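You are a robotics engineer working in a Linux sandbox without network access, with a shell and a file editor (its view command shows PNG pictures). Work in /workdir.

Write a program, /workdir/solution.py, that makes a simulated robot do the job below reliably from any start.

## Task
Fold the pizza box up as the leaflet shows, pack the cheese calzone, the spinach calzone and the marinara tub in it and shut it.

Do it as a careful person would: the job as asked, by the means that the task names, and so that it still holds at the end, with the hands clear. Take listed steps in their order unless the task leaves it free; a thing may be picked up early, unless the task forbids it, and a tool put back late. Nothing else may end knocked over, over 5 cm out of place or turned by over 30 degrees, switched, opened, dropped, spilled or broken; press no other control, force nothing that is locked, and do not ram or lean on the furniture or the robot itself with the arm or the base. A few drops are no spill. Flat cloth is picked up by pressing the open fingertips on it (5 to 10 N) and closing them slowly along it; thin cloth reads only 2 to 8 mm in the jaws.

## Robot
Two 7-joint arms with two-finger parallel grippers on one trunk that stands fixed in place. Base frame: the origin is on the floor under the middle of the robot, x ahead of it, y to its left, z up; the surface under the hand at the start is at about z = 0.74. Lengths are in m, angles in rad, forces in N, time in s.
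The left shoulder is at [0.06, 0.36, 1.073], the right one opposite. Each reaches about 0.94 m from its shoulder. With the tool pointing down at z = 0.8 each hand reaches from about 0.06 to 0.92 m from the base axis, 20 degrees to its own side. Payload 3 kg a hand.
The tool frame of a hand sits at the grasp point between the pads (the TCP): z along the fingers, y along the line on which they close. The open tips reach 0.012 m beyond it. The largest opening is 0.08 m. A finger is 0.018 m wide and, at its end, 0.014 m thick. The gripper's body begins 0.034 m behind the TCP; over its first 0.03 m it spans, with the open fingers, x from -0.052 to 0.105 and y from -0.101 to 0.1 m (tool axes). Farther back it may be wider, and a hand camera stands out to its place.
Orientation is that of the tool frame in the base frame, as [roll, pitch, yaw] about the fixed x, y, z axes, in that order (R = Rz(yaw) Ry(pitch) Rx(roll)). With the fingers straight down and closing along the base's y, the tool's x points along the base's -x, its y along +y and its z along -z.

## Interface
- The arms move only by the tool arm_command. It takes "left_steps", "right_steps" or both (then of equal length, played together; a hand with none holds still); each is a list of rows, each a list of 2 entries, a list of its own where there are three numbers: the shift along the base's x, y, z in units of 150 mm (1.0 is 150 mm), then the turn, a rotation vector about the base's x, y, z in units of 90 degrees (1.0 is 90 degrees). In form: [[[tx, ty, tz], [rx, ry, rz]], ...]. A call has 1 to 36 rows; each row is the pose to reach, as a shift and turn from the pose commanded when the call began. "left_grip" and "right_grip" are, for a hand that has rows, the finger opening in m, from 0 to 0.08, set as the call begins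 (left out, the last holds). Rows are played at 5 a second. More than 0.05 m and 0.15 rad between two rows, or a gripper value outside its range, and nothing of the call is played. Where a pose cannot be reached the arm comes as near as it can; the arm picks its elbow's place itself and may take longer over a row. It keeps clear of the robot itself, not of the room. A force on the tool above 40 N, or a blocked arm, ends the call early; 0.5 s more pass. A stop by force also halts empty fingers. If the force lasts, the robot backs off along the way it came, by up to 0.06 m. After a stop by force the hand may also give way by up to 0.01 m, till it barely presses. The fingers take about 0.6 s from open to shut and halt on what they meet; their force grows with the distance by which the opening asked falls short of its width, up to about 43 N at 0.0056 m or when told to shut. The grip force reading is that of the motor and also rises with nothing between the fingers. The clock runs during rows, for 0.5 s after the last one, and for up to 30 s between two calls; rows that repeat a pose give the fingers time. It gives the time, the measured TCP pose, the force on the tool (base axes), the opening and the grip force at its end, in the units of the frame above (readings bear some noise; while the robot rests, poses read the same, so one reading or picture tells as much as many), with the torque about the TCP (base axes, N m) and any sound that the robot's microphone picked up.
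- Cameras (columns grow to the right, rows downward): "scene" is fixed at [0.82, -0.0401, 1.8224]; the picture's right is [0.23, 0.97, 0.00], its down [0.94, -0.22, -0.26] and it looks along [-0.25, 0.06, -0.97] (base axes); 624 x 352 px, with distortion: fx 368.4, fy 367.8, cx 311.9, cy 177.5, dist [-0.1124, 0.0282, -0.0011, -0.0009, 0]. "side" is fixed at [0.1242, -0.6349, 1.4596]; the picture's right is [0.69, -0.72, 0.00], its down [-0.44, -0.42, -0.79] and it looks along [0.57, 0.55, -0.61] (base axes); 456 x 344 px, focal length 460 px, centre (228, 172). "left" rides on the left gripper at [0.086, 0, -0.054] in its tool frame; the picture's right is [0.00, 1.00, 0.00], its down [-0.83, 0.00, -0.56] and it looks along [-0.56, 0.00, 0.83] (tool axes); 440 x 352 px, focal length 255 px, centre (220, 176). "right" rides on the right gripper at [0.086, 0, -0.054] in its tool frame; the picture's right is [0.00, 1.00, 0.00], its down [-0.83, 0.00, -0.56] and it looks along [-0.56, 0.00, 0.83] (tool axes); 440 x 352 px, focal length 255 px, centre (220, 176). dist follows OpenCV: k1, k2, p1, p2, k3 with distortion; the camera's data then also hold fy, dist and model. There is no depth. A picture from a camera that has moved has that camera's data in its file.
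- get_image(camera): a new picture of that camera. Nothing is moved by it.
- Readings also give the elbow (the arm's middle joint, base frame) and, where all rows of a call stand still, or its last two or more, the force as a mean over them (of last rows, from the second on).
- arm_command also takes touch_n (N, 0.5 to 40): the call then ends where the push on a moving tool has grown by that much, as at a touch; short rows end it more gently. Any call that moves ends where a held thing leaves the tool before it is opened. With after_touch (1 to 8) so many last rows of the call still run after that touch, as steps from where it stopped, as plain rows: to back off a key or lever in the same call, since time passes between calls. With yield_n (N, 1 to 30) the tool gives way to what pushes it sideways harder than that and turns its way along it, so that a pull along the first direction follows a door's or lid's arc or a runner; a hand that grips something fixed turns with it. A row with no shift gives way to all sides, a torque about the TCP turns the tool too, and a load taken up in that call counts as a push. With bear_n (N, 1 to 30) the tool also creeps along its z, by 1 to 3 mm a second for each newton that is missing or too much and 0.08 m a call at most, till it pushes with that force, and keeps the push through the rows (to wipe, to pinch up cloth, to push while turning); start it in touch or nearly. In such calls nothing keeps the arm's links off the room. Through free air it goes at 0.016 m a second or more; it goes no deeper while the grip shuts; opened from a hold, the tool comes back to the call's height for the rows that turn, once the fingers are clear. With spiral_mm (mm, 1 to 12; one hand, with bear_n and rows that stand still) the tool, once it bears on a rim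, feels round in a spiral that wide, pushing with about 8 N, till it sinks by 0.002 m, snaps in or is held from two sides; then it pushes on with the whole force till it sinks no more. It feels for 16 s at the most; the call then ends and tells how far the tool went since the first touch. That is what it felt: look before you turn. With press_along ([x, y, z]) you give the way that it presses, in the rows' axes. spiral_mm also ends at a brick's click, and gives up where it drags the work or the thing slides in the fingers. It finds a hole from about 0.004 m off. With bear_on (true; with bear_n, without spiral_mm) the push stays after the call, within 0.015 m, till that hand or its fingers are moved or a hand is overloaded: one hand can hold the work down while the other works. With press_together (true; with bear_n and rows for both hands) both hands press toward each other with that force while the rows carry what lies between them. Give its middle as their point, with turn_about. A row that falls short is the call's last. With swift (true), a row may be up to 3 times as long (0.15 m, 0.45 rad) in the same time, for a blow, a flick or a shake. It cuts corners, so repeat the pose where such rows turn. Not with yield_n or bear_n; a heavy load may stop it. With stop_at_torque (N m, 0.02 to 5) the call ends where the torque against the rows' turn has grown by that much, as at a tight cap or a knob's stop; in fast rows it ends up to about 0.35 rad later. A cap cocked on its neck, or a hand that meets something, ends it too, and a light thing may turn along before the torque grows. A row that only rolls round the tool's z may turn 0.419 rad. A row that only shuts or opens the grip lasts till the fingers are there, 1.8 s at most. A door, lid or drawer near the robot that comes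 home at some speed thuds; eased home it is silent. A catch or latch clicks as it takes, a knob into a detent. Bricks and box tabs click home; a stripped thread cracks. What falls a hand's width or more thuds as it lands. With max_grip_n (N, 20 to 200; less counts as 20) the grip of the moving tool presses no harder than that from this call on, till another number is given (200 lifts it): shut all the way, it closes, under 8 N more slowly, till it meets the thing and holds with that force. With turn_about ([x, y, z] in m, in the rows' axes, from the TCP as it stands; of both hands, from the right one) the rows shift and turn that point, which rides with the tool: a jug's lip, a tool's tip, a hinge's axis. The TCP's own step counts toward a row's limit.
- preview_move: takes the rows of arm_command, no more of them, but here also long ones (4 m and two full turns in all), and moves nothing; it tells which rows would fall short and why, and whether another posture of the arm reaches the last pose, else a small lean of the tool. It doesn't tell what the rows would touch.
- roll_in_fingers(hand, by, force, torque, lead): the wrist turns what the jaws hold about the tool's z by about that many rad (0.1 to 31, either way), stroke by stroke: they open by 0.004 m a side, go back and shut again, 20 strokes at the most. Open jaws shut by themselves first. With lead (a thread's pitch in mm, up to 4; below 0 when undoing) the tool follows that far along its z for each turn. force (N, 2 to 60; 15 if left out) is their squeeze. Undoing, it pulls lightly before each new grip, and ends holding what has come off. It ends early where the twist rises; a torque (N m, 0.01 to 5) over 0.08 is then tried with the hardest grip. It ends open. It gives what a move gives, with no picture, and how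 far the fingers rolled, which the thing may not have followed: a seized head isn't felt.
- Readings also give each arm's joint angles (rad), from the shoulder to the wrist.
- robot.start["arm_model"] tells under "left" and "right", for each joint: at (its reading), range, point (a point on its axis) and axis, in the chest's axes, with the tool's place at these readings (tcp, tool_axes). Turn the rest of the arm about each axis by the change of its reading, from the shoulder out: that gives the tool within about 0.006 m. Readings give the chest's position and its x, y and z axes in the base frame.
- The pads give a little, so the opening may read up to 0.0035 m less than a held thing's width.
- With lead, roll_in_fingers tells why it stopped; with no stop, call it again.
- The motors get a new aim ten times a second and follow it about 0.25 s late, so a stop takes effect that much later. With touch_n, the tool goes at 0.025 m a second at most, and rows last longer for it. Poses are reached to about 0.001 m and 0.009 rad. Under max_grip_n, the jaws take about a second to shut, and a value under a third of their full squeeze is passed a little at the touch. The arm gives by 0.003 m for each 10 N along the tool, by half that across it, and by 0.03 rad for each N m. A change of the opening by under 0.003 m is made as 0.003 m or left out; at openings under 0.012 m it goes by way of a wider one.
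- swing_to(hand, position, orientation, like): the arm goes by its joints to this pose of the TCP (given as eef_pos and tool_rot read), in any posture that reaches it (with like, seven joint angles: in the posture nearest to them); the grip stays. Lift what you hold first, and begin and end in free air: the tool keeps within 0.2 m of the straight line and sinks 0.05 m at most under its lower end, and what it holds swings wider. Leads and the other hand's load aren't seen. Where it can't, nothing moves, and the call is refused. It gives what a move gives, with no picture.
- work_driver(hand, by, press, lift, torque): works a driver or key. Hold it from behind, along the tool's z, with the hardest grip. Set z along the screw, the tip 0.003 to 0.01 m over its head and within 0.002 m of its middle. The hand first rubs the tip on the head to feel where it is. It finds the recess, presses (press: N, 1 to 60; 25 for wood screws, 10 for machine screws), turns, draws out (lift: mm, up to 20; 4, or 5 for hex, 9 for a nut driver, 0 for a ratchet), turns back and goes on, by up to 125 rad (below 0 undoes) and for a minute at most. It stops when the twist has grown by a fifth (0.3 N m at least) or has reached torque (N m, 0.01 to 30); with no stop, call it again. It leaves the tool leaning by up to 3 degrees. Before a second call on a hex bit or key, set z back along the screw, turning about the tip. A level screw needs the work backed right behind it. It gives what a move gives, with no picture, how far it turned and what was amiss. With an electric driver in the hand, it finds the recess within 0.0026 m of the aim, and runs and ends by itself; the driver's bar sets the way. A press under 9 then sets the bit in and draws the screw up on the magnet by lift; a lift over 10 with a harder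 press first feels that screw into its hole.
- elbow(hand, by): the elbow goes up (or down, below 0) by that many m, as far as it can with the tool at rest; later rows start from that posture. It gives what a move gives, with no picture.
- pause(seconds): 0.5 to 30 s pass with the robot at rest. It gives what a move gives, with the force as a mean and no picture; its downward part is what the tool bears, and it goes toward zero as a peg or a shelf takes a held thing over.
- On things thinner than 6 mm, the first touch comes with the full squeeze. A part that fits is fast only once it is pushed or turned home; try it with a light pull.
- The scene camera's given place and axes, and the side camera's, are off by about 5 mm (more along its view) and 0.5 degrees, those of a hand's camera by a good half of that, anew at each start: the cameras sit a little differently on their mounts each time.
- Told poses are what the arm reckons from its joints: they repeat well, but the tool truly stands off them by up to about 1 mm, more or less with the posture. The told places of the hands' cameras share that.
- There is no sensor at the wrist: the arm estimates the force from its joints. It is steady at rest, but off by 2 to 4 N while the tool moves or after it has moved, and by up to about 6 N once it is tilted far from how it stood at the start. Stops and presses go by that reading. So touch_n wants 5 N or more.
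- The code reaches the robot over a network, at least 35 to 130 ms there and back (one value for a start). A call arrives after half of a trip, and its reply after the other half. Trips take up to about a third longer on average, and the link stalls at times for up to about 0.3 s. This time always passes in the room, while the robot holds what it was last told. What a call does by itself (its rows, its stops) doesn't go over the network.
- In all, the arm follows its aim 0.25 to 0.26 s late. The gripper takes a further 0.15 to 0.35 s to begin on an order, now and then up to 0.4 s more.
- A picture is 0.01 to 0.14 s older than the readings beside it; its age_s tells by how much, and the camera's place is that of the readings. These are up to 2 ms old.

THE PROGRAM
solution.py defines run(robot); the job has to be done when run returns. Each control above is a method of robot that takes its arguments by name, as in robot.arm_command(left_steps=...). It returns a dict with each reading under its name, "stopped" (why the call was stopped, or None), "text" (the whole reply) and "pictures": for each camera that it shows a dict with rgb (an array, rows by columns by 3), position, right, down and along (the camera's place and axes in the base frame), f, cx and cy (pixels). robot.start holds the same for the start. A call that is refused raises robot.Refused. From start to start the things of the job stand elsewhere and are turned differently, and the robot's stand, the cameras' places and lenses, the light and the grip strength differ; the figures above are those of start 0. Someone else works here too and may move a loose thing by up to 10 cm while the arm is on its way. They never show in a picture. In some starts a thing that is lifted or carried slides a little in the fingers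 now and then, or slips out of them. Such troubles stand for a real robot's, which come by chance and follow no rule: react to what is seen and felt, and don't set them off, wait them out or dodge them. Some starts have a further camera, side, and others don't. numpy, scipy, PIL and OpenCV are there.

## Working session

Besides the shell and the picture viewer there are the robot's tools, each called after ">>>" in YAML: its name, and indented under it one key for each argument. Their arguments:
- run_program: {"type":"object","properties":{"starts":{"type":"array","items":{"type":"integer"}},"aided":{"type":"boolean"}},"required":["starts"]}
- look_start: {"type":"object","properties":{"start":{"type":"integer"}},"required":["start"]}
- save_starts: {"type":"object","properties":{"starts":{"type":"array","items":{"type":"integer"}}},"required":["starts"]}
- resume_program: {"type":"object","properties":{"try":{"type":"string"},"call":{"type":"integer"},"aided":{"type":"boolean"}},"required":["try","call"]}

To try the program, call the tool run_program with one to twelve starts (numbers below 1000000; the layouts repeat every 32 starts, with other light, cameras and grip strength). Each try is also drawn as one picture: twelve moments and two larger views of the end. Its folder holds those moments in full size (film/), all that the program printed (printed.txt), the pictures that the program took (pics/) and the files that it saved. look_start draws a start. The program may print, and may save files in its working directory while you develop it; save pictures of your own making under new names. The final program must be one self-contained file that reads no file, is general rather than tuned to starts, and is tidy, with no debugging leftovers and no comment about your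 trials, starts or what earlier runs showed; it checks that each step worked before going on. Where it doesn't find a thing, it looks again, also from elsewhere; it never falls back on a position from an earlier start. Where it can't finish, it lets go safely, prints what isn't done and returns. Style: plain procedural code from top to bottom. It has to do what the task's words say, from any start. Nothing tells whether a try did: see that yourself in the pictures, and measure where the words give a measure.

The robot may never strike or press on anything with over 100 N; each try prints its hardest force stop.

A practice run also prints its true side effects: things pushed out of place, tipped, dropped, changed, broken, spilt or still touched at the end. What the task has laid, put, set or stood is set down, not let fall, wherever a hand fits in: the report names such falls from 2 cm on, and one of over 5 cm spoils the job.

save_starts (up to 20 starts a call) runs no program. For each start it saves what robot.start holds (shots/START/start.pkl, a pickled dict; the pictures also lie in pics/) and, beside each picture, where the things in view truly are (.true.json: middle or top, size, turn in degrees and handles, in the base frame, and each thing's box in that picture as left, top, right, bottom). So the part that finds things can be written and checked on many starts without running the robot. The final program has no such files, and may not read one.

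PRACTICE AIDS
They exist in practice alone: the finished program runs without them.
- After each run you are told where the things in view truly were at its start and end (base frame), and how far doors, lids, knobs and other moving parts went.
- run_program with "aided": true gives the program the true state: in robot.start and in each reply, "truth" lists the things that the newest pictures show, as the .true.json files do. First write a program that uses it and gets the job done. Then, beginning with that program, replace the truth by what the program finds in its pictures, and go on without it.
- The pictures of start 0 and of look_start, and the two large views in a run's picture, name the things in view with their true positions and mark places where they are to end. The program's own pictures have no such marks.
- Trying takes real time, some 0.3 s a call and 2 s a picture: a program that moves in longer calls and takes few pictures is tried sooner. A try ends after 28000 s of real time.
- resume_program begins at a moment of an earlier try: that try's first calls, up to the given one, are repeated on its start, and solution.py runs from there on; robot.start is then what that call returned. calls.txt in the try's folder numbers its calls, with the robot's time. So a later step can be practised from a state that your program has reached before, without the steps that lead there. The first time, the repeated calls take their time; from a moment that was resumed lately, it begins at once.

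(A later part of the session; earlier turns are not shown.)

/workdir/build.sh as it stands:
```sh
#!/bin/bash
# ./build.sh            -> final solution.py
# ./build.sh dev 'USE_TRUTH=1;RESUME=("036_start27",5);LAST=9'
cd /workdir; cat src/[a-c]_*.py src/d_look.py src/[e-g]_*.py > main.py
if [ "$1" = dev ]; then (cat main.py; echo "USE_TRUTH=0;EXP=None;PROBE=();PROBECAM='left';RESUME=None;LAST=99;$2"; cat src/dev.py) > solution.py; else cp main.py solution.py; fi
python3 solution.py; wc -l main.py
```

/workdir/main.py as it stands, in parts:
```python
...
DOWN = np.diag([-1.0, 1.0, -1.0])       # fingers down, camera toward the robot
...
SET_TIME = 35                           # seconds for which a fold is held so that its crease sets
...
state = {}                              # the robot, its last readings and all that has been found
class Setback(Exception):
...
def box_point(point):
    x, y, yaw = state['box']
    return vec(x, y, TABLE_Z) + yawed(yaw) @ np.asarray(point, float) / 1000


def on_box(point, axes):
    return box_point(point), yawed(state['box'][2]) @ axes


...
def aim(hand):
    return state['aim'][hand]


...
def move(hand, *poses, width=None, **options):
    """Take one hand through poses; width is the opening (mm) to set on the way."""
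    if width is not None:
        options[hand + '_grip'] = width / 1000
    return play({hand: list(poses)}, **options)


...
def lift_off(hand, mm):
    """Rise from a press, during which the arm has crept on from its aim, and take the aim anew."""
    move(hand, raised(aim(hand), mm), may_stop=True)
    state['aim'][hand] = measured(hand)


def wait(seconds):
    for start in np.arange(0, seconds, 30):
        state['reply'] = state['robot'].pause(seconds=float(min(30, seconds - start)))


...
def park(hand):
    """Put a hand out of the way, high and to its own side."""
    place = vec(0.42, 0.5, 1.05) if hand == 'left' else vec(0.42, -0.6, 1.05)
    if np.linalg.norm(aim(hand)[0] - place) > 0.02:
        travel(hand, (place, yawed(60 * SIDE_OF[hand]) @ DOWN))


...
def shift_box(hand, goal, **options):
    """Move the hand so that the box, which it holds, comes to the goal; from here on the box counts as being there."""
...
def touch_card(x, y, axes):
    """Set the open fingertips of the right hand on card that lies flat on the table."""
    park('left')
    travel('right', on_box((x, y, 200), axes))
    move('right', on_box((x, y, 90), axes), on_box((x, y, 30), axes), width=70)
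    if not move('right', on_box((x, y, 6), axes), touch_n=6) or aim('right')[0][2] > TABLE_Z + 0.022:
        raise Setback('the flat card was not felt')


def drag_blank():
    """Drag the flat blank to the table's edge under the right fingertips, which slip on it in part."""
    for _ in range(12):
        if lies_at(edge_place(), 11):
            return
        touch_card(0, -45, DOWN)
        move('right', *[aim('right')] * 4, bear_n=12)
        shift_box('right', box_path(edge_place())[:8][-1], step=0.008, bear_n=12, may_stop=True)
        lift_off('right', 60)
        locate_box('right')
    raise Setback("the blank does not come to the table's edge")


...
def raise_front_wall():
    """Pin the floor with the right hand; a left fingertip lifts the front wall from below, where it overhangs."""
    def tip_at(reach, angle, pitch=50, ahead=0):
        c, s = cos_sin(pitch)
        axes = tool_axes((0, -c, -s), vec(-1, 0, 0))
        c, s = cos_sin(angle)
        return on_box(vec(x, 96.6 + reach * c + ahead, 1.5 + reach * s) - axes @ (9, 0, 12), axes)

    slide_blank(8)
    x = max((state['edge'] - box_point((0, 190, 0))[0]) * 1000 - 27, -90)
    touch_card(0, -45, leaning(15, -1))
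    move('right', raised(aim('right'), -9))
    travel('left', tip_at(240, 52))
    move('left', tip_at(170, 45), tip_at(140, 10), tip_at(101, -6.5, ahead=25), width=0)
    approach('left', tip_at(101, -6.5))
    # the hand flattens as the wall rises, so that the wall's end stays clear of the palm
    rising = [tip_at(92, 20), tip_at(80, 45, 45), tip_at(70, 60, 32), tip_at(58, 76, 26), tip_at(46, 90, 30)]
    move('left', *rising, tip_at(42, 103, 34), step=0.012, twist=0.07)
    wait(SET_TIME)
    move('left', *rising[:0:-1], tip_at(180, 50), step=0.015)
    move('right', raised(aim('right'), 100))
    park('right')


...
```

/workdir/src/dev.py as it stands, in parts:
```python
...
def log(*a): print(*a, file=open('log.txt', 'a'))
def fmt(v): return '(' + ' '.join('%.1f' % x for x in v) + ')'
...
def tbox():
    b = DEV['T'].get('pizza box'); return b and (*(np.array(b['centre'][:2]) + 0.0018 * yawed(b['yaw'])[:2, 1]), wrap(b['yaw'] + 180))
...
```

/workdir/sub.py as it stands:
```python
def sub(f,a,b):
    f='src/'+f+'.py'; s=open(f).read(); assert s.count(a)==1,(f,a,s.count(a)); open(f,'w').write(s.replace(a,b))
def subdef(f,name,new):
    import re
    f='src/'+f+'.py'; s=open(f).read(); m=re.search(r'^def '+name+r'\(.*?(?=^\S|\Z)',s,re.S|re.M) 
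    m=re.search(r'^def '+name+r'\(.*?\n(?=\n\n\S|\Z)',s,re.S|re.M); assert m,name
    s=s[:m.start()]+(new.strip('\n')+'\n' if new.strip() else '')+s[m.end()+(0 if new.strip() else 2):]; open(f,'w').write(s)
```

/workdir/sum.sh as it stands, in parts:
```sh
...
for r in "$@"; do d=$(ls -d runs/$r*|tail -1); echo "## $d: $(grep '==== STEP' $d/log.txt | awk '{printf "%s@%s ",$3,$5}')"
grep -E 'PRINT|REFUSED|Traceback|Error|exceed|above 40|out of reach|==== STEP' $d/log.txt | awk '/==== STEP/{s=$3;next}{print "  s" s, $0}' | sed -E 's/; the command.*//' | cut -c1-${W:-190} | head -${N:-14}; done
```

```bash
cd /workdir && cat src/c_table.py; grep -h "STEP [26] " runs/060_start44/log.txt runs/068_start11/log.txt runs/070_start13/log.txt runs/068_start29/log.txt| cut -c1-80
```

```text
# ---------------------------------------------------------------- seeing the table and the food

CELL = 0.002
PLAN = np.dstack(np.meshgrid(np.arange(0.3, 1.06, CELL), np.arange(-0.56, 0.62, CELL), indexing='ij'))
FOOD = {'calzone': dict(count=2, half_length=0.029, radius=0.023, grasp_z=0.0165, first_grip=46.4),
        'tub': dict(count=1, half_length=0.0, radius=0.027, grasp_z=0.024, first_grip=51.9)}


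def laid_out(picture, height):
    """The picture laid out on a level plane above the table, and the cells that it shows."""
    pixels = project(picture, np.dstack([PLAN, np.full(PLAN.shape[:2], TABLE_Z + height)]))
    return sample(picture['rgb'], pixels) + 4, sample(picture['free'], pixels) > 0.99


def plan_view(picture, height):
    """As laid_out, with the colours balanced so that the table's top and the card are grey."""
    colour, seen = laid_out(picture, height)
    tint = colour[seen & on_table()]
    tint /= tint.mean(axis=1, keepdims=True)
    greyest = np.ptp(tint, axis=1) <= np.percentile(np.ptp(tint, axis=1), 50)
    return colour / np.median(tint[greyest], axis=0), seen


def on_table(margin=0.0):
    return (PLAN[..., 0] > state['edge'] + margin) & (PLAN[..., 1] < state['end'] - margin)


def table_borders(picture):
    """The x of the table's near edge and the y of its left end: the lines where the reddish floor gives way to grey."""
    colour, seen = laid_out(picture, 0)
    warmth = np.log(colour[..., 0] / colour[..., 2])
    seen &= grown(box_heights(state['box']), 0.006) == 0

    def border(warmth, seen, places):
        depth = 6
        warmth, seen = (cv2.blur(plan.astype(np.float32), (1, depth - 1)) for plan in (warmth, seen))
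        fall = (warmth[:-depth] - warmth[depth:] - 0.1).clip(0) * (seen[:-depth] * seen[depth:] > 0.99)
        row = np.argmax(np.sum(fall.clip(0, 0.3), axis=1))
        if np.sum(fall[row] > 0.08) < 70:
            return None
        weights = fall[:, fall[row] > 0.08].sum(axis=1) * (np.abs(np.arange(len(fall)) - row) <= depth)
        return np.average((places[:-depth] + places[depth:]) / 2, weights=weights)

    edge = border(warmth, seen & (PLAN[..., 0] < state['box'][0]), PLAN[:, 0, 0])
    end = border(warmth.T[::-1], (seen & (PLAN[..., 1] > picture['place'][1])).T[::-1], PLAN[0, ::-1, 1])
    return edge, PLAN[..., 1][seen].max() if end is None else end


def find_calzones(picture, height):
    """Golden-brown patches of the right size. The yaw runs along one, with its straight side to the left."""
    colour, seen = plan_view(picture, height)
    red, green, blue = np.moveaxis(colour, 2, 0)
    golden = seen & on_table(0.004) & (red - blue > 0.22 * (red + blue)) & (green - blue > 0.25 * (red - blue))
    golden = cv2.morphologyEx(golden.astype(np.uint8), cv2.MORPH_CLOSE, np.ones((3, 3), np.uint8))
    golden = cv2.morphologyEx(golden, cv2.MORPH_OPEN, np.ones((3, 3), np.uint8))
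    count, labels = cv2.connectedComponents(golden)
    rim = cv2.dilate((~seen).astype(np.uint8), np.ones((5, 5), np.uint8)) > 0
    found = []
    for label in range(1, count):
        cells = PLAN[labels == label]
        if not 2000e-6 < len(cells) * CELL ** 2 < 6000e-6 or rim[labels == label].any():
            continue
        middle = cells.mean(axis=0)
        along = np.linalg.svd(cells - middle, full_matrices=False)[2][0]
        axes = np.array([along, (-along[1], along[0])])
        local = (cells - middle) @ axes.T
        low, high = np.percentile(local, (0.5, 99.5), axis=0)
        if 0.08 < high[0] - low[0] < 0.13:
            way = along * np.sign(np.mean(local[:, 0] ** 2 * local[:, 1]))
            found.append(dict(kind='calzone', at=middle + (low + high) / 2 @ axes,
                              yaw=np.degrees(np.arctan2(way[1], way[0]))))
    return found


def find_tub(picture, height):
    """A white disc of the lid's size, ringed by a darker ground or by the tub's own red wall."""
    colour, seen = plan_view(picture, height)
    pale = cv2.GaussianBlur(colour.min(axis=2), (0, 0), 0.7)
    red = (colour[..., 0] > 1.5 * colour[..., 1:].max(axis=2)) & (colour[..., 1] < 1.35 * colour[..., 2])

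    def ring(image, radius):
        shifts = [np.round(vec(*cos_sin(angle)) * radius / CELL).astype(int) for angle in range(0, 360, 15)]
        return np.array([np.roll(image, shift, axis=(0, 1)) for shift in shifts])

    inside, outside = ring(pale, 0.0235), ring(pale, 0.0305)
    score = np.clip((inside - outside) / (0.4 * inside), 0, 1).mean(axis=0)
    score += np.minimum(ring(red & seen, 0.0305).mean(axis=0), 0.3)
    score *= ring(seen, 0.0305).all(axis=0) & on_table(0.01) & (inside.min(axis=0) > 0.7 * inside.max(axis=0))
    best = np.unravel_index(np.argmax(score), score.shape)
    if score[best] < 0.76:
        return []
    near = (np.linalg.norm(PLAN - PLAN[best], axis=2) < 0.01) * np.clip(score - 0.8 * score[best], 0, None)
    return [dict(kind='tub', at=np.tensordot(near, PLAN, 2) / near.sum(), yaw=0.0)]


def find_food(picture):
    found = find_calzones(picture, 0.012) + find_tub(picture, 0.029)
    for item in found:
        item['range'] = np.linalg.norm(item['at'] - picture['place'][:2])
    return found


def cells_of(points):
    """The plan's columns and rows at these points."""
    return np.round((points[..., 1::-1] - PLAN[0, 0, ::-1]) / CELL).astype(np.int32)


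def value_at(plan, points):
    cells = cells_of(points)
    return plan[np.clip(cells[..., 1], 0, plan.shape[0] - 1), np.clip(cells[..., 0], 0, plan.shape[1] - 1)]


def grown(plan, margin):
    size = 2 * round(margin / CELL) + 1
    return cv2.dilate(plan.astype(np.float32), cv2.getStructuringElement(cv2.MORPH_ELLIPSE, (size, size)))


def box_heights(box):
    """A plan of how high the box would stand over the table at this place."""
    heights = np.zeros(PLAN.shape[:2], np.float32)
    slabs = box_slabs({'x': box[0] * 1000, 'y': box[1] * 1000, 'yaw': box[2], **state['folds']})
    for slab in sorted(slabs, key=lambda corners: corners[:, 2].max()):
        cv2.fillConvexPoly(heights, cv2.convexHull(cells_of(slab)), slab[:, 2].max() - TABLE_Z)
    return heights


def leaflet_heights(pictures):
    """A plan of how high the leaflet stands: a broad white thing beyond the blank, leaning away from its foot."""
    blank = grown(box_heights(state['box']), 0.008) > 0
    white = np.zeros(PLAN.shape[:2], bool)
    for picture in pictures:
        colour, seen = plan_view(picture, 0)
        pale, table = colour.min(axis=2), seen & on_table(0.01)
        least = max(1.5 * np.percentile(pale[table & ~blank], 35), 0.75 * np.percentile(pale[table], 98))
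        patch = (table & ~blank & (pale > least)).astype(np.uint8)
        patch = cv2.morphologyEx(patch, cv2.MORPH_CLOSE, np.ones((3, 3), np.uint8))
        white |= cv2.erode(patch, np.ones((4, 45), np.uint8), borderValue=0) > 0
    white = cv2.dilate(white.astype(np.uint8), np.ones((6, 45), np.uint8)) > 0
    return np.cumsum(np.maximum.accumulate(white, axis=0), axis=0) * CELL * np.tan(np.radians(60))

==== STEP 2 call 66 t=118.3 cpu=24: fold up the right side 
==== STEP 6 call 250 t=621.5 cpu=35: fold up the front wall 
==== STEP 2 call 79 t=144.2 cpu=26: fold up the right side 
==== STEP 6 call 305 t=708.2 cpu=39: fold up the front wall 
==== STEP 2 call 99 t=168.8 cpu=31: fold up the right side 
==== STEP 6 call 324 t=734.6 cpu=45: fold up the front wall 
==== STEP 2 call 79 t=144.2 cpu=26: fold up the right side 
==== STEP 6 call 304 t=712.6 cpu=40: fold up the front wall 
```

```bash
cd /workdir && cat > p.py <<'E'
from sub import *
sub('f_fold', """    move('right', on_box((x, y, 90), axes), on_box((x, y, 30), axes), width=70)
    if not move('right', on_box((x, y, 6), axes), touch_n=6) or""", """    move('right', on_box((x, y, 90), axes), on_box((x, y, 27), axes), width=70)
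    if not move('right', on_box((x, y, 6), axes), touch_n=6, step=0.002) or""")
E
PYTHONPATH=. python3 p.py
cat > exp.py <<'E'
LAST=-1
def truth_box():
    state['robot'].get_image(camera='scene'); state['box']=tbox()
truth_box(); home=np.array(state['box'])
res={}
park('left')
for rep in range(9):
  for bear,step in ((12,0.008),(12,0.004),(8,0.008),(8,0.004)):
    for goal in (home+(-0.05,0.11,0), home):
        b0=np.array(state['box']); goal=(goal[0],goal[1],b0[2])
        try:
            move('right', on_box((0,-45,27),DOWN), width=70) if aim('right')[0][2]<0.85 else touch_card(0,-45,DOWN)
            move('right', on_box((0,-45,6),DOWN), touch_n=6, step=0.002)
        except Setback as e: log('EXP touch', e); continue
        move('right', *[aim('right')] * 4, bear_n=bear)
        shift_box('right', goal, step=step, bear_n=bear, may_stop=True)
        stop=state['reply']['stopped']
        lift_off('right', 30)
        truth_box(); b1=np.array(state['box'])
        want=(np.array(goal)-b0)[:2]; got=(b1-b0)[:2]
        res.setdefault((bear,step),[]).append((bool(stop), got@want/(want@want)))
        log('EXP',bear,step,'STOP' if stop else '',fmt(want*1000),fmt(got*1000),'yaw %.1f'%(b1[2]-b0[2]))
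for k,v in res.items(): log('RES',k,sum(s for s,_ in v),len(v),np.mean([g for s,g in v if not s]))
E
./build.sh dev 'RESUME=["068_start11",2];EXP="exp.py"'
```

```text
1646 main.py
```

>>> resume_program:
  try: "068_start11"
  call: 78
  aided: true

```text
start 11: the program ran to its end; ended at 837 s after 436 calls; force stops 14, the hardest at 40 N; side effects: none; picture: runs/078_start11/film.png
truly, at the start (base frame, m): pizza box middle [0.649, -0.285, 0.741], turned -164.0 degrees; cheese calzone middle [0.632, 0.039, 0.753], turned -85.0 degrees; pizza box inside top [0.649, -0.287, 0.743], turned -164.0 degrees; spinach calzone middle [0.614, 0.194, 0.753], turned -55.0 degrees; marinara tub middle [0.817, -0.007, 0.754], turned -151.0 degrees; pizza box right side middle [0.535, -0.318, 0.741], turned to 0.0 degrees (shut 90.0, open 0.0); pizza box right front ear middle [0.501, -0.2, 0.741], turned to -0.0 degrees (shut 90.0, open 0.0); pizza box right back ear middle [0.569, -0.435, 0.741], turned to 0.0 degrees (shut 90.0, open 0.0); pizza box front wall middle [0.615, -0.167, 0.741], turned to -0.0 degrees (shut 90.0, open 0.0); pizza box wall top middle [0.606, -0.138, 0.741], turned to -0.0 degrees (shut 90.0, open 0.0); pizza box inner wall middle [0.598, -0.11, 0.741], turned to 0.0 degrees (shut 90.0, open 0.0); pizza box back wall middle [0.683, -0.404, 0.741], turned to -0.0 degrees (shut 90.0, open 0.0); pizza box left side middle [0.762, -0.252, 0.741], turned to 0.0 degrees (shut 90.0, open 0.0); pizza box left front ear middle [0.728, -0.135, 0.741], turned to -0.0 degrees (shut 90.0, open 0.0); pizza box right lid wing middle [0.613, -0.55, 0.741], turned to 0.0 degrees (shut 90.0, open 0.0)
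truly, at the end (base frame, m): pizza box middle [0.633, -0.234, 0.741], turned -166.0 degrees; cheese calzone middle [0.68, 0.281, 0.753], turned -85.0 degrees; pizza box inside top [0.633, -0.236, 0.743], turned -166.0 degrees; spinach calzone middle [0.614, 0.194, 0.753], turned -55.0 degrees; marinara tub middle [0.816, 0.285, 0.754], turned -151.0 degrees; pizza box back wall middle [0.663, -0.353, 0.741], turned to -0.0 degrees (shut 90.0, open 0.0); pizza box left back ear middle [0.778, -0.323, 0.742], turned to 0.2 degrees (shut 90.0, open 0.0); pizza box right back ear middle [0.549, -0.382, 0.742], turned to 0.2 degrees (shut 90.0, open 0.0); pizza box left side middle [0.747, -0.205, 0.742], turned to 0.2 degrees (shut 90.0, open 0.0); pizza box right side middle [0.518, -0.264, 0.742], turned to 0.2 degrees (shut 90.0, open 0.0); pizza box lid middle [0.693, -0.468, 0.741], turned to 0.0 degrees (shut 90.0, open 0.0); pizza box left lid wing middle [0.798, -0.444, 0.742], turned to 0.1 degrees (shut 90.0, open 0.0); pizza box right lid wing middle [0.589, -0.498, 0.742], turned to 0.2 degrees (shut 90.0, open 0.0); pizza box front wall middle [0.602, -0.115, 0.742], turned to 0.0 degrees (shut 90.0, open 0.0); pizza box left front ear middle [0.716, -0.086, 0.742], turned to 0.0 degrees (shut 90.0, open 0.0); pizza box wall top middle [0.594, -0.086, 0.742], turned to 0.0 degrees (shut 90.0, open 0.0)
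truly, parts that move: pizza box right side turns from 90 (shut) to 0 (open) degrees: 0 at the start, 0 to 0.3 on the way, 0.2 at the end; pizza box right front ear turns from 90 (shut) to 0 (open) degrees: -0 at the start, -0 to 0.3 on the way, 0.3 at the end; pizza box right back ear turns from 90 (shut) to 0 (open) degrees: 0 at the start, 0 to 0.2 on the way, 0.2 at the end; pizza box front wall turns from 90 (shut) to 0 (open) degrees: -0 at the start, -0 to 0.1 on the way, 0 at the end; pizza box wall top turns from 90 (shut) to 0 (open) degrees: -0 at the start, -0 to -0 on the way, 0 at the end; pizza box inner wall turns from 90 (shut) to 0 (open) degrees: 0 at the start, 0 to 0 on the way, -0 at the end; pizza box back wall turns from 90 (shut) to 0 (open) degrees: -0 at the start, -0 to -0 on the way, -0 at the end; pizza box left side turns from 90 (shut) to 0 (open) degrees: 0 at the start, 0 to 0.2 on the way, 0.2 at the end
```

```bash
cd /workdir; grep -E "^(EXP|RES)" runs/078_start11/log.txt | sort -s -k1,3 | cut -c1-100; grep -c "touch_card.*limit" runs/078_start11/log.txt; grep "limit" runs/078_start11/log.txt | cut -c1-130
```

```text
EXP 12 0.004  (-47.0 100.0) (-17.0 40.0) yaw 0.0
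EXP 12 0.004  (20.0 -50.0) (13.0 -23.0) yaw 0.0
EXP 12 0.004  (-27.0 50.0) (-12.0 21.0) yaw 0.0
EXP 12 0.004  (35.0 -81.0) (22.0 -36.0) yaw 0.0
EXP 12 0.004  (-38.0 72.0) (-17.0 32.0) yaw 0.0
EXP 12 0.004  (29.0 -70.0) (17.0 -31.0) yaw 0.0
EXP 12 0.004  (-36.0 65.0) (-17.0 27.0) yaw 0.0
EXP 12 0.004  (31.0 -72.0) (19.0 -31.0) yaw 0.0
EXP 12 0.004  (-44.0 82.0) (-21.0 35.0) yaw 0.0
EXP 12 0.004  (27.0 -63.0) (17.0 -28.0) yaw 0.0
EXP 12 0.004  (-39.0 72.0) (-19.0 29.0) yaw 1.0
EXP 12 0.004  (30.0 -67.0) (18.0 -26.0) yaw -1.0
EXP 12 0.004  (-35.0 64.0) (-15.0 25.0) yaw 0.0
EXP 12 0.004  (30.0 -71.0) (20.0 -33.0) yaw 0.0
EXP 12 0.004  (-40.0 75.0) (-20.0 35.0) yaw 0.0
EXP 12 0.004  (30.0 -70.0) (19.0 -31.0) yaw 0.0
EXP 12 0.004  (-41.0 76.0) (-18.0 31.0) yaw 0.0
EXP 12 0.004  (27.0 -65.0) (18.0 -30.0) yaw 0.0
EXP 12 0.008 STOP (-50.0 110.0) (-5.0 12.0) yaw 0.0
EXP 12 0.008 STOP (5.0 -12.0) (2.0 -2.0) yaw 0.0
EXP 12 0.008  (-40.0 77.0) (-17.0 33.0) yaw 0.0
EXP 12 0.008 STOP (27.0 -66.0) (4.0 -6.0) yaw 0.0
EXP 12 0.008  (-37.0 70.0) (-17.0 33.0) yaw 0.0
EXP 12 0.008  (30.0 -73.0) (18.0 -35.0) yaw 0.0
EXP 12 0.008  (-37.0 68.0) (-17.0 30.0) yaw 0.0
EXP 12 0.008 STOP (30.0 -72.0) (16.0 -27.0) yaw 0.0
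EXP 12 0.008 STOP (-37.0 70.0) (-5.0 12.0) yaw 0.0
EXP 12 0.008  (18.0 -52.0) (12.0 -24.0) yaw 0.0
EXP 12 0.008  (-38.0 73.0) (-15.0 30.0) yaw 0.0
EXP 12 0.008  (27.0 -67.0) (16.0 -29.0) yaw 0.0
EXP 12 0.008  (-38.0 68.0) (-15.0 27.0) yaw 0.0
EXP 12 0.008 STOP (27.0 -69.0) (12.0 -23.0) yaw 0.0
EXP 12 0.008  (-38.0 71.0) (-16.0 31.0) yaw 0.0
EXP 12 0.008 STOP (28.0 -70.0) (18.0 -35.0) yaw 0.0
EXP 12 0.008 STOP (-36.9 69.0) (-5.0 11.0) yaw 0.0
EXP 12 0.008 STOP (18.1 -52.0) (9.0 -18.0) yaw 1.0
EXP 8 0.004  (-44.0 84.0) (-15.0 29.0) yaw 0.0
EXP 8 0.004  (21.0 -55.0) (11.0 -22.0) yaw 0.0
EXP 8 0.004  (-36.0 65.0) (-14.0 23.0) yaw 0.0
EXP 8 0.004  (28.0 -68.0) (15.0 -28.0) yaw 0.0
EXP 8 0.004  (-35.0 64.0) (-13.0 23.0) yaw 0.0
EXP 8 0.004  (28.0 -69.0) (15.0 -27.0) yaw 0.0
EXP 8 0.004  (-39.0 72.0) (-16.0 25.0) yaw 0.0
EXP 8 0.004  (27.0 -63.0) (14.0 -23.0) yaw 0.0
EXP 8 0.004  (-39.0 71.0) (-16.0 25.0) yaw 1.0
EXP 8 0.004  (27.0 -64.0) (15.0 -27.0) yaw -1.0
EXP 8 0.004  (-36.0 67.0) (-13.0 24.0) yaw 0.0
EXP 8 0.004  (27.0 -67.0) (15.0 -25.0) yaw 0.0
EXP 8 0.004  (-39.0 73.0) (-15.0 24.0) yaw 0.0
EXP 8 0.004  (26.0 -61.0) (14.0 -22.0) yaw 0.0
EXP 8 0.004  (-38.0 70.0) (-14.0 25.0) yaw 0.0
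EXP 8 0.004  (26.0 -65.0) (13.0 -24.0) yaw -1.0
EXP 8 0.004  (-33.0 60.0) (-13.0 23.0) yaw 0.0
EXP 8 0.004 STOP (30.0 -73.0) (14.0 -22.0) yaw -1.0
EXP 8 0.008 STOP (-43.0 83.0) (-4.0 9.0) yaw 0.0
EXP 8 0.008 STOP (11.0 -36.0) (5.0 -10.0) yaw 0.0
EXP 8 0.008  (-37.0 65.0) (-13.0 22.0) yaw 0.0
EXP 8 0.008  (26.0 -67.0) (12.0 -22.0) yaw 0.0
EXP 8 0.008  (-38.0 71.0) (-14.0 27.0) yaw 0.0
EXP 8 0.008  (26.0 -66.0) (11.0 -20.0) yaw 0.0
EXP 8 0.008  (-38.0 69.0) (-12.0 22.0) yaw 0.0
EXP 8 0.008  (24.0 -63.0) (13.0 -25.0) yaw 0.0
EXP 8 0.008  (-40.0 75.0) (-12.0 25.0) yaw 0.0
EXP 8 0.008  (22.0 -60.0) (11.0 -21.0) yaw -1.0
EXP 8 0.008  (-38.0 69.0) (-13.0 23.0) yaw 0.0
EXP 8 0.008  (25.0 -64.0) (11.0 -21.0) yaw 0.0
EXP 8 0.008  (-40.0 72.0) (-14.0 25.0) yaw 0.0
EXP 8 0.008  (24.0 -63.0) (13.0 -26.0) yaw 0.0
EXP 8 0.008 STOP (-39.0 71.0) (-13.0 23.0) yaw 0.0
EXP 8 0.008  (24.0 -62.0) (12.0 -22.0) yaw 0.0
EXP 8 0.008  (-41.0 75.0) (-16.0 28.0) yaw 0.0
EXP 8 0.008 STOP (25.0 -63.0) (8.0 -13.0) yaw 0.0
RES (12, 0.004) 0 18 0.44885670935059807
RES (12, 0.008) 9 18 0.44608515633082846
RES (8, 0.004) 1 18 0.38253982545533716
RES (8, 0.008) 4 18 0.35839365159553654
0
[87] shift_box:1080<<module>:16  R(14.4 -129.6 15.5) F(-0.7 1.6 1.7) op70.0/0.1 stopped in row 9 (right hand): the force on the to
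[93] shift_box:1080<<module>:16  R(1.5 -39.1 15.6) F(-0.7 0.7 1.5) op70.0/0.0 stopped in row 3 (right hand): the force on the tool
[111] shift_box:1080<<module>:16  R(14.0 -111.5 15.5) F(-0.9 0.9 1.2) op70.0/0.5 stopped in row 7 (right hand): the force on the t
[117] shift_box:1080<<module>:16  R(1.4 -36.8 15.6) F(-0.8 2.1 1.9) op70.2/0.2 stopped in row 7 (right hand): the force on the too
[141] shift_box:1080<<module>:16  R(-4.4 6.5 15.7) F(0.2 1.6 1.0) op70.0/0.0 stopped in row 6 (right hand): the force on the tool 
[237] shift_box:1080<<module>:16  R(0.3 -30.6 15.6) F(1.2 1.3 1.6) op70.0/0.0 stopped in row 13 (right hand): the force on the too
[279] shift_box:1080<<module>:16  R(11.8 -90.2 15.6) F(0.2 1.3 0.6) op70.0/0.0 stopped in row 8 (right hand): the force on the too
[381] shift_box:1080<<module>:16  R(0.4 -25.3 15.4) F(-0.3 2.0 0.6) op70.0/0.0 stopped in row 12 (right hand): the force on the to
[429] shift_box:1080<<module>:16  R(0.5 -38.0 15.8) F(0.4 2.5 0.6) op70.0/0.1 stopped in row 13 (right hand): the force on the too
[447] shift_box:1080<<module>:16  R(1.8 -50.9 15.3) F(-0.5 -0.6 1.4) op70.0/0.1 stopped in row 16 (right hand): the force on the t
[471] shift_box:1080<<module>:16  R(15.5 -96.6 15.6) F(-0.0 1.2 1.9) op70.0/0.0 stopped in row 7 (right hand): the force on the to
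[477] shift_box:1080<<module>:16  R(2.4 -32.9 15.6) F(-1.1 1.5 2.5) op70.0/0.2 stopped in row 10 (right hand): the force on the to
[501] shift_box:1080<<module>:16  R(-2.8 -20.6 15.6) F(-0.5 1.6 1.3) op70.0/0.2 stopped in row 11 (right hand): the force on the t
[513] shift_box:1080<<module>:16  R(-0.6 -35.0 15.7) F(-1.2 1.0 2.7) op70.0/0.1 stopped in row 20 (right hand): the force on the t
```

```bash
cd /workdir; cat > p.py <<'E'
from sub import *
sub('f_fold', "step=0.008, bear_n=12, may_stop=True)", "step=0.003, bear_n=12, may_stop=True)")
sub('f_fold', "    x = max((state['edge'] - box_point((0, 190, 0))[0]) * 1000 - 27, -90)\n", "    x = np.clip((state['edge'] - box_point((0, 190, 0))[0]) * 1000 - 27, -90, -85)      # beside the table and the tab\n")
sub('f_fold', """    # the hand flattens as the wall rises, so that the wall's end stays clear of the palm
    rising = [tip_at(92, 20), tip_at(80, 45, 45), tip_at(70, 60, 32), tip_at(58, 76, 26), tip_at(46, 90, 30)]
    move('left', *rising, tip_at(42, 103, 34), step=0.012, twist=0.07)
    wait(SET_TIME)
    move('left', *rising[:0:-1], tip_at(180, 50), step=0.015)
""", """    move('left', tip_at(102, 5), tip_at(98, 16), tip_at(91, 28), step=0.008)
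    # the hand flattens as the wall rises, so that the wall's end stays clear of the palm
    rising = [tip_at(80, 45, 45), tip_at(70, 60, 32), tip_at(58, 76, 26), tip_at(46, 90, 30)]
    move('left', *rising, tip_at(42, 103, 34), step=0.012, twist=0.07)
    wait(SET_TIME)
    move('left', *rising[::-1], tip_at(180, 50), step=0.015)
""")
E
PYTHONPATH=. python3 p.py; ./build.sh dev ''; grep -n "rock\|close:" runs/070_start13/log.txt runs/070_start27/log.txt | sed -E 's/; the command.*//' | cut -c1-220
```

```text
1647 main.py
runs/070_start13/log.txt:293:[364] close:1332<roll_front_wall:1350  L(1.0 82.9 36.3) F(2.8 -0.4 0.7) op31.6/4.6 R(-10.5 -111.9 18.4) F(1.1 -0.4 1.0) op0.0/32.4 stopped in row 3 (left hand): the held thing left the tool
runs/070_start13/log.txt:294:[365] close:1332<roll_front_wall:1351  L(2.9 85.2 36.9) F(0.8 3.2 1.5) op24.0/10.0 R(-10.0 -111.9 18.7) F(-0.5 -0.9 1.5) op0.0/32.8 stopped in row 4 (left hand): the held thing left the tool
runs/070_start13/log.txt:295:[366] close:1332<roll_front_wall:1352  L(4.1 85.3 38.5) F(1.0 3.4 6.9) op19.9/29.7 R(-9.2 -112.1 19.2) F(-0.2 0.7 3.8) op0.0/32.6 stopped in row 2 (left hand): the force on the tool passed it
runs/070_start13/log.txt:296:[367] close:1332<rock:1336  L(3.5 88.9 37.7) F(4.9 4.0 19.9) op9.0/42.0 R(-8.6 -111.6 19.2) F(4.2 -8.8 25.0) op0.0/32.3
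runs/070_start13/log.txt:297:[368] close:1332<rock:1336  L(3.0 89.4 37.6) F(8.2 -3.3 19.5) op9.0/41.4 R(-8.6 -111.4 19.1) F(3.8 -7.6 25.9) op0.0/32.2
runs/070_start13/log.txt:298:[369] close:1332<rock:1336  L(2.5 89.3 37.2) F(5.7 -1.4 18.3) op10.0/42.1 R(-8.7 -111.3 19.1) F(3.8 -7.5 25.8) op0.0/32.8 heard: click, click
runs/070_start13/log.txt:299:[370] close:1332<rock:1336  L(2.7 89.0 36.7) F(2.2 1.4 21.1) op11.8/42.1 R(-8.8 -111.3 19.0) F(4.3 -7.4 25.1) op0.0/32.4
runs/070_start27/log.txt:285:[353] close:1332<roll_front_wall:1350  L(1.4 84.5 35.3) F(1.5 8.8 10.2) op34.7/5.3 R(-9.3 -111.2 18.0) F(-2.6 -7.5 18.5) op0.0/24.7
runs/070_start27/log.txt:286:[354] close:1332<roll_front_wall:1351  L(1.1 88.3 31.9) F(2.3 6.5 9.5) op27.9/5.5 R(-9.2 -111.4 18.0) F(-2.2 -7.9 19.1) op0.0/25.5
runs/070_start27/log.txt:287:[355] close:1332<roll_front_wall:1352  L(1.1 89.6 32.2) F(-0.0 10.2 12.8) op24.1/28.4 R(-9.2 -111.5 18.0) F(-2.0 -8.3 18.6) op0.0/25.3
runs/070_start27/log.txt:288:[356] close:1332<rock:1336  L(1.6 94.4 33.0) F(-2.4 25.1 17.8) op10.1/24.1 R(-8.9 -112.3 17.9) F(-2.5 -12.0 20.4) op0.0/25.1
runs/070_start27/log.txt:289:[357] close:1332<rock:1336  L(1.0 96.2 32.7) F(4.8 -1.2 3.8) op11.8/32.4 R(-8.7 -112.0 17.9) F(-1.6 -8.9 19.1) op0.0/24.9
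runs/070_start27/log.txt:290:[358] close:1332<rock:1336  L(0.7 95.4 31.8) F(1.6 4.9 6.6) op9.2/31.3 R(-8.7 -111.8 17.9) F(-1.2 -8.5 18.9) op0.0/25.5 heard: click, click
runs/070_start27/log.txt:291:[359] close:1332<rock:1336  L(0.7 95.4 31.8) F(1.5 5.0 6.4) op9.2/31.7 R(-8.7 -111.8 17.9) F(-1.1 -8.4 18.9) op0.0/24.8
runs/070_start27/log.txt:292:[360] close:1332<rock:1336  L(0.6 95.2 31.4) F(1.4 8.6 9.5) op10.1/31.6 R(-8.7 -111.8 17.9) F(-0.8 -8.3 18.5) op0.0/25.0
runs/070_start27/log.txt:293:[361] close:1332<rock:1336  L(0.5 94.8 30.5) F(1.4 7.6 9.9) op11.8/32.1 R(-8.6 -111.4 17.8) F(-0.7 -8.2 18.7) op0.0/25.0
```

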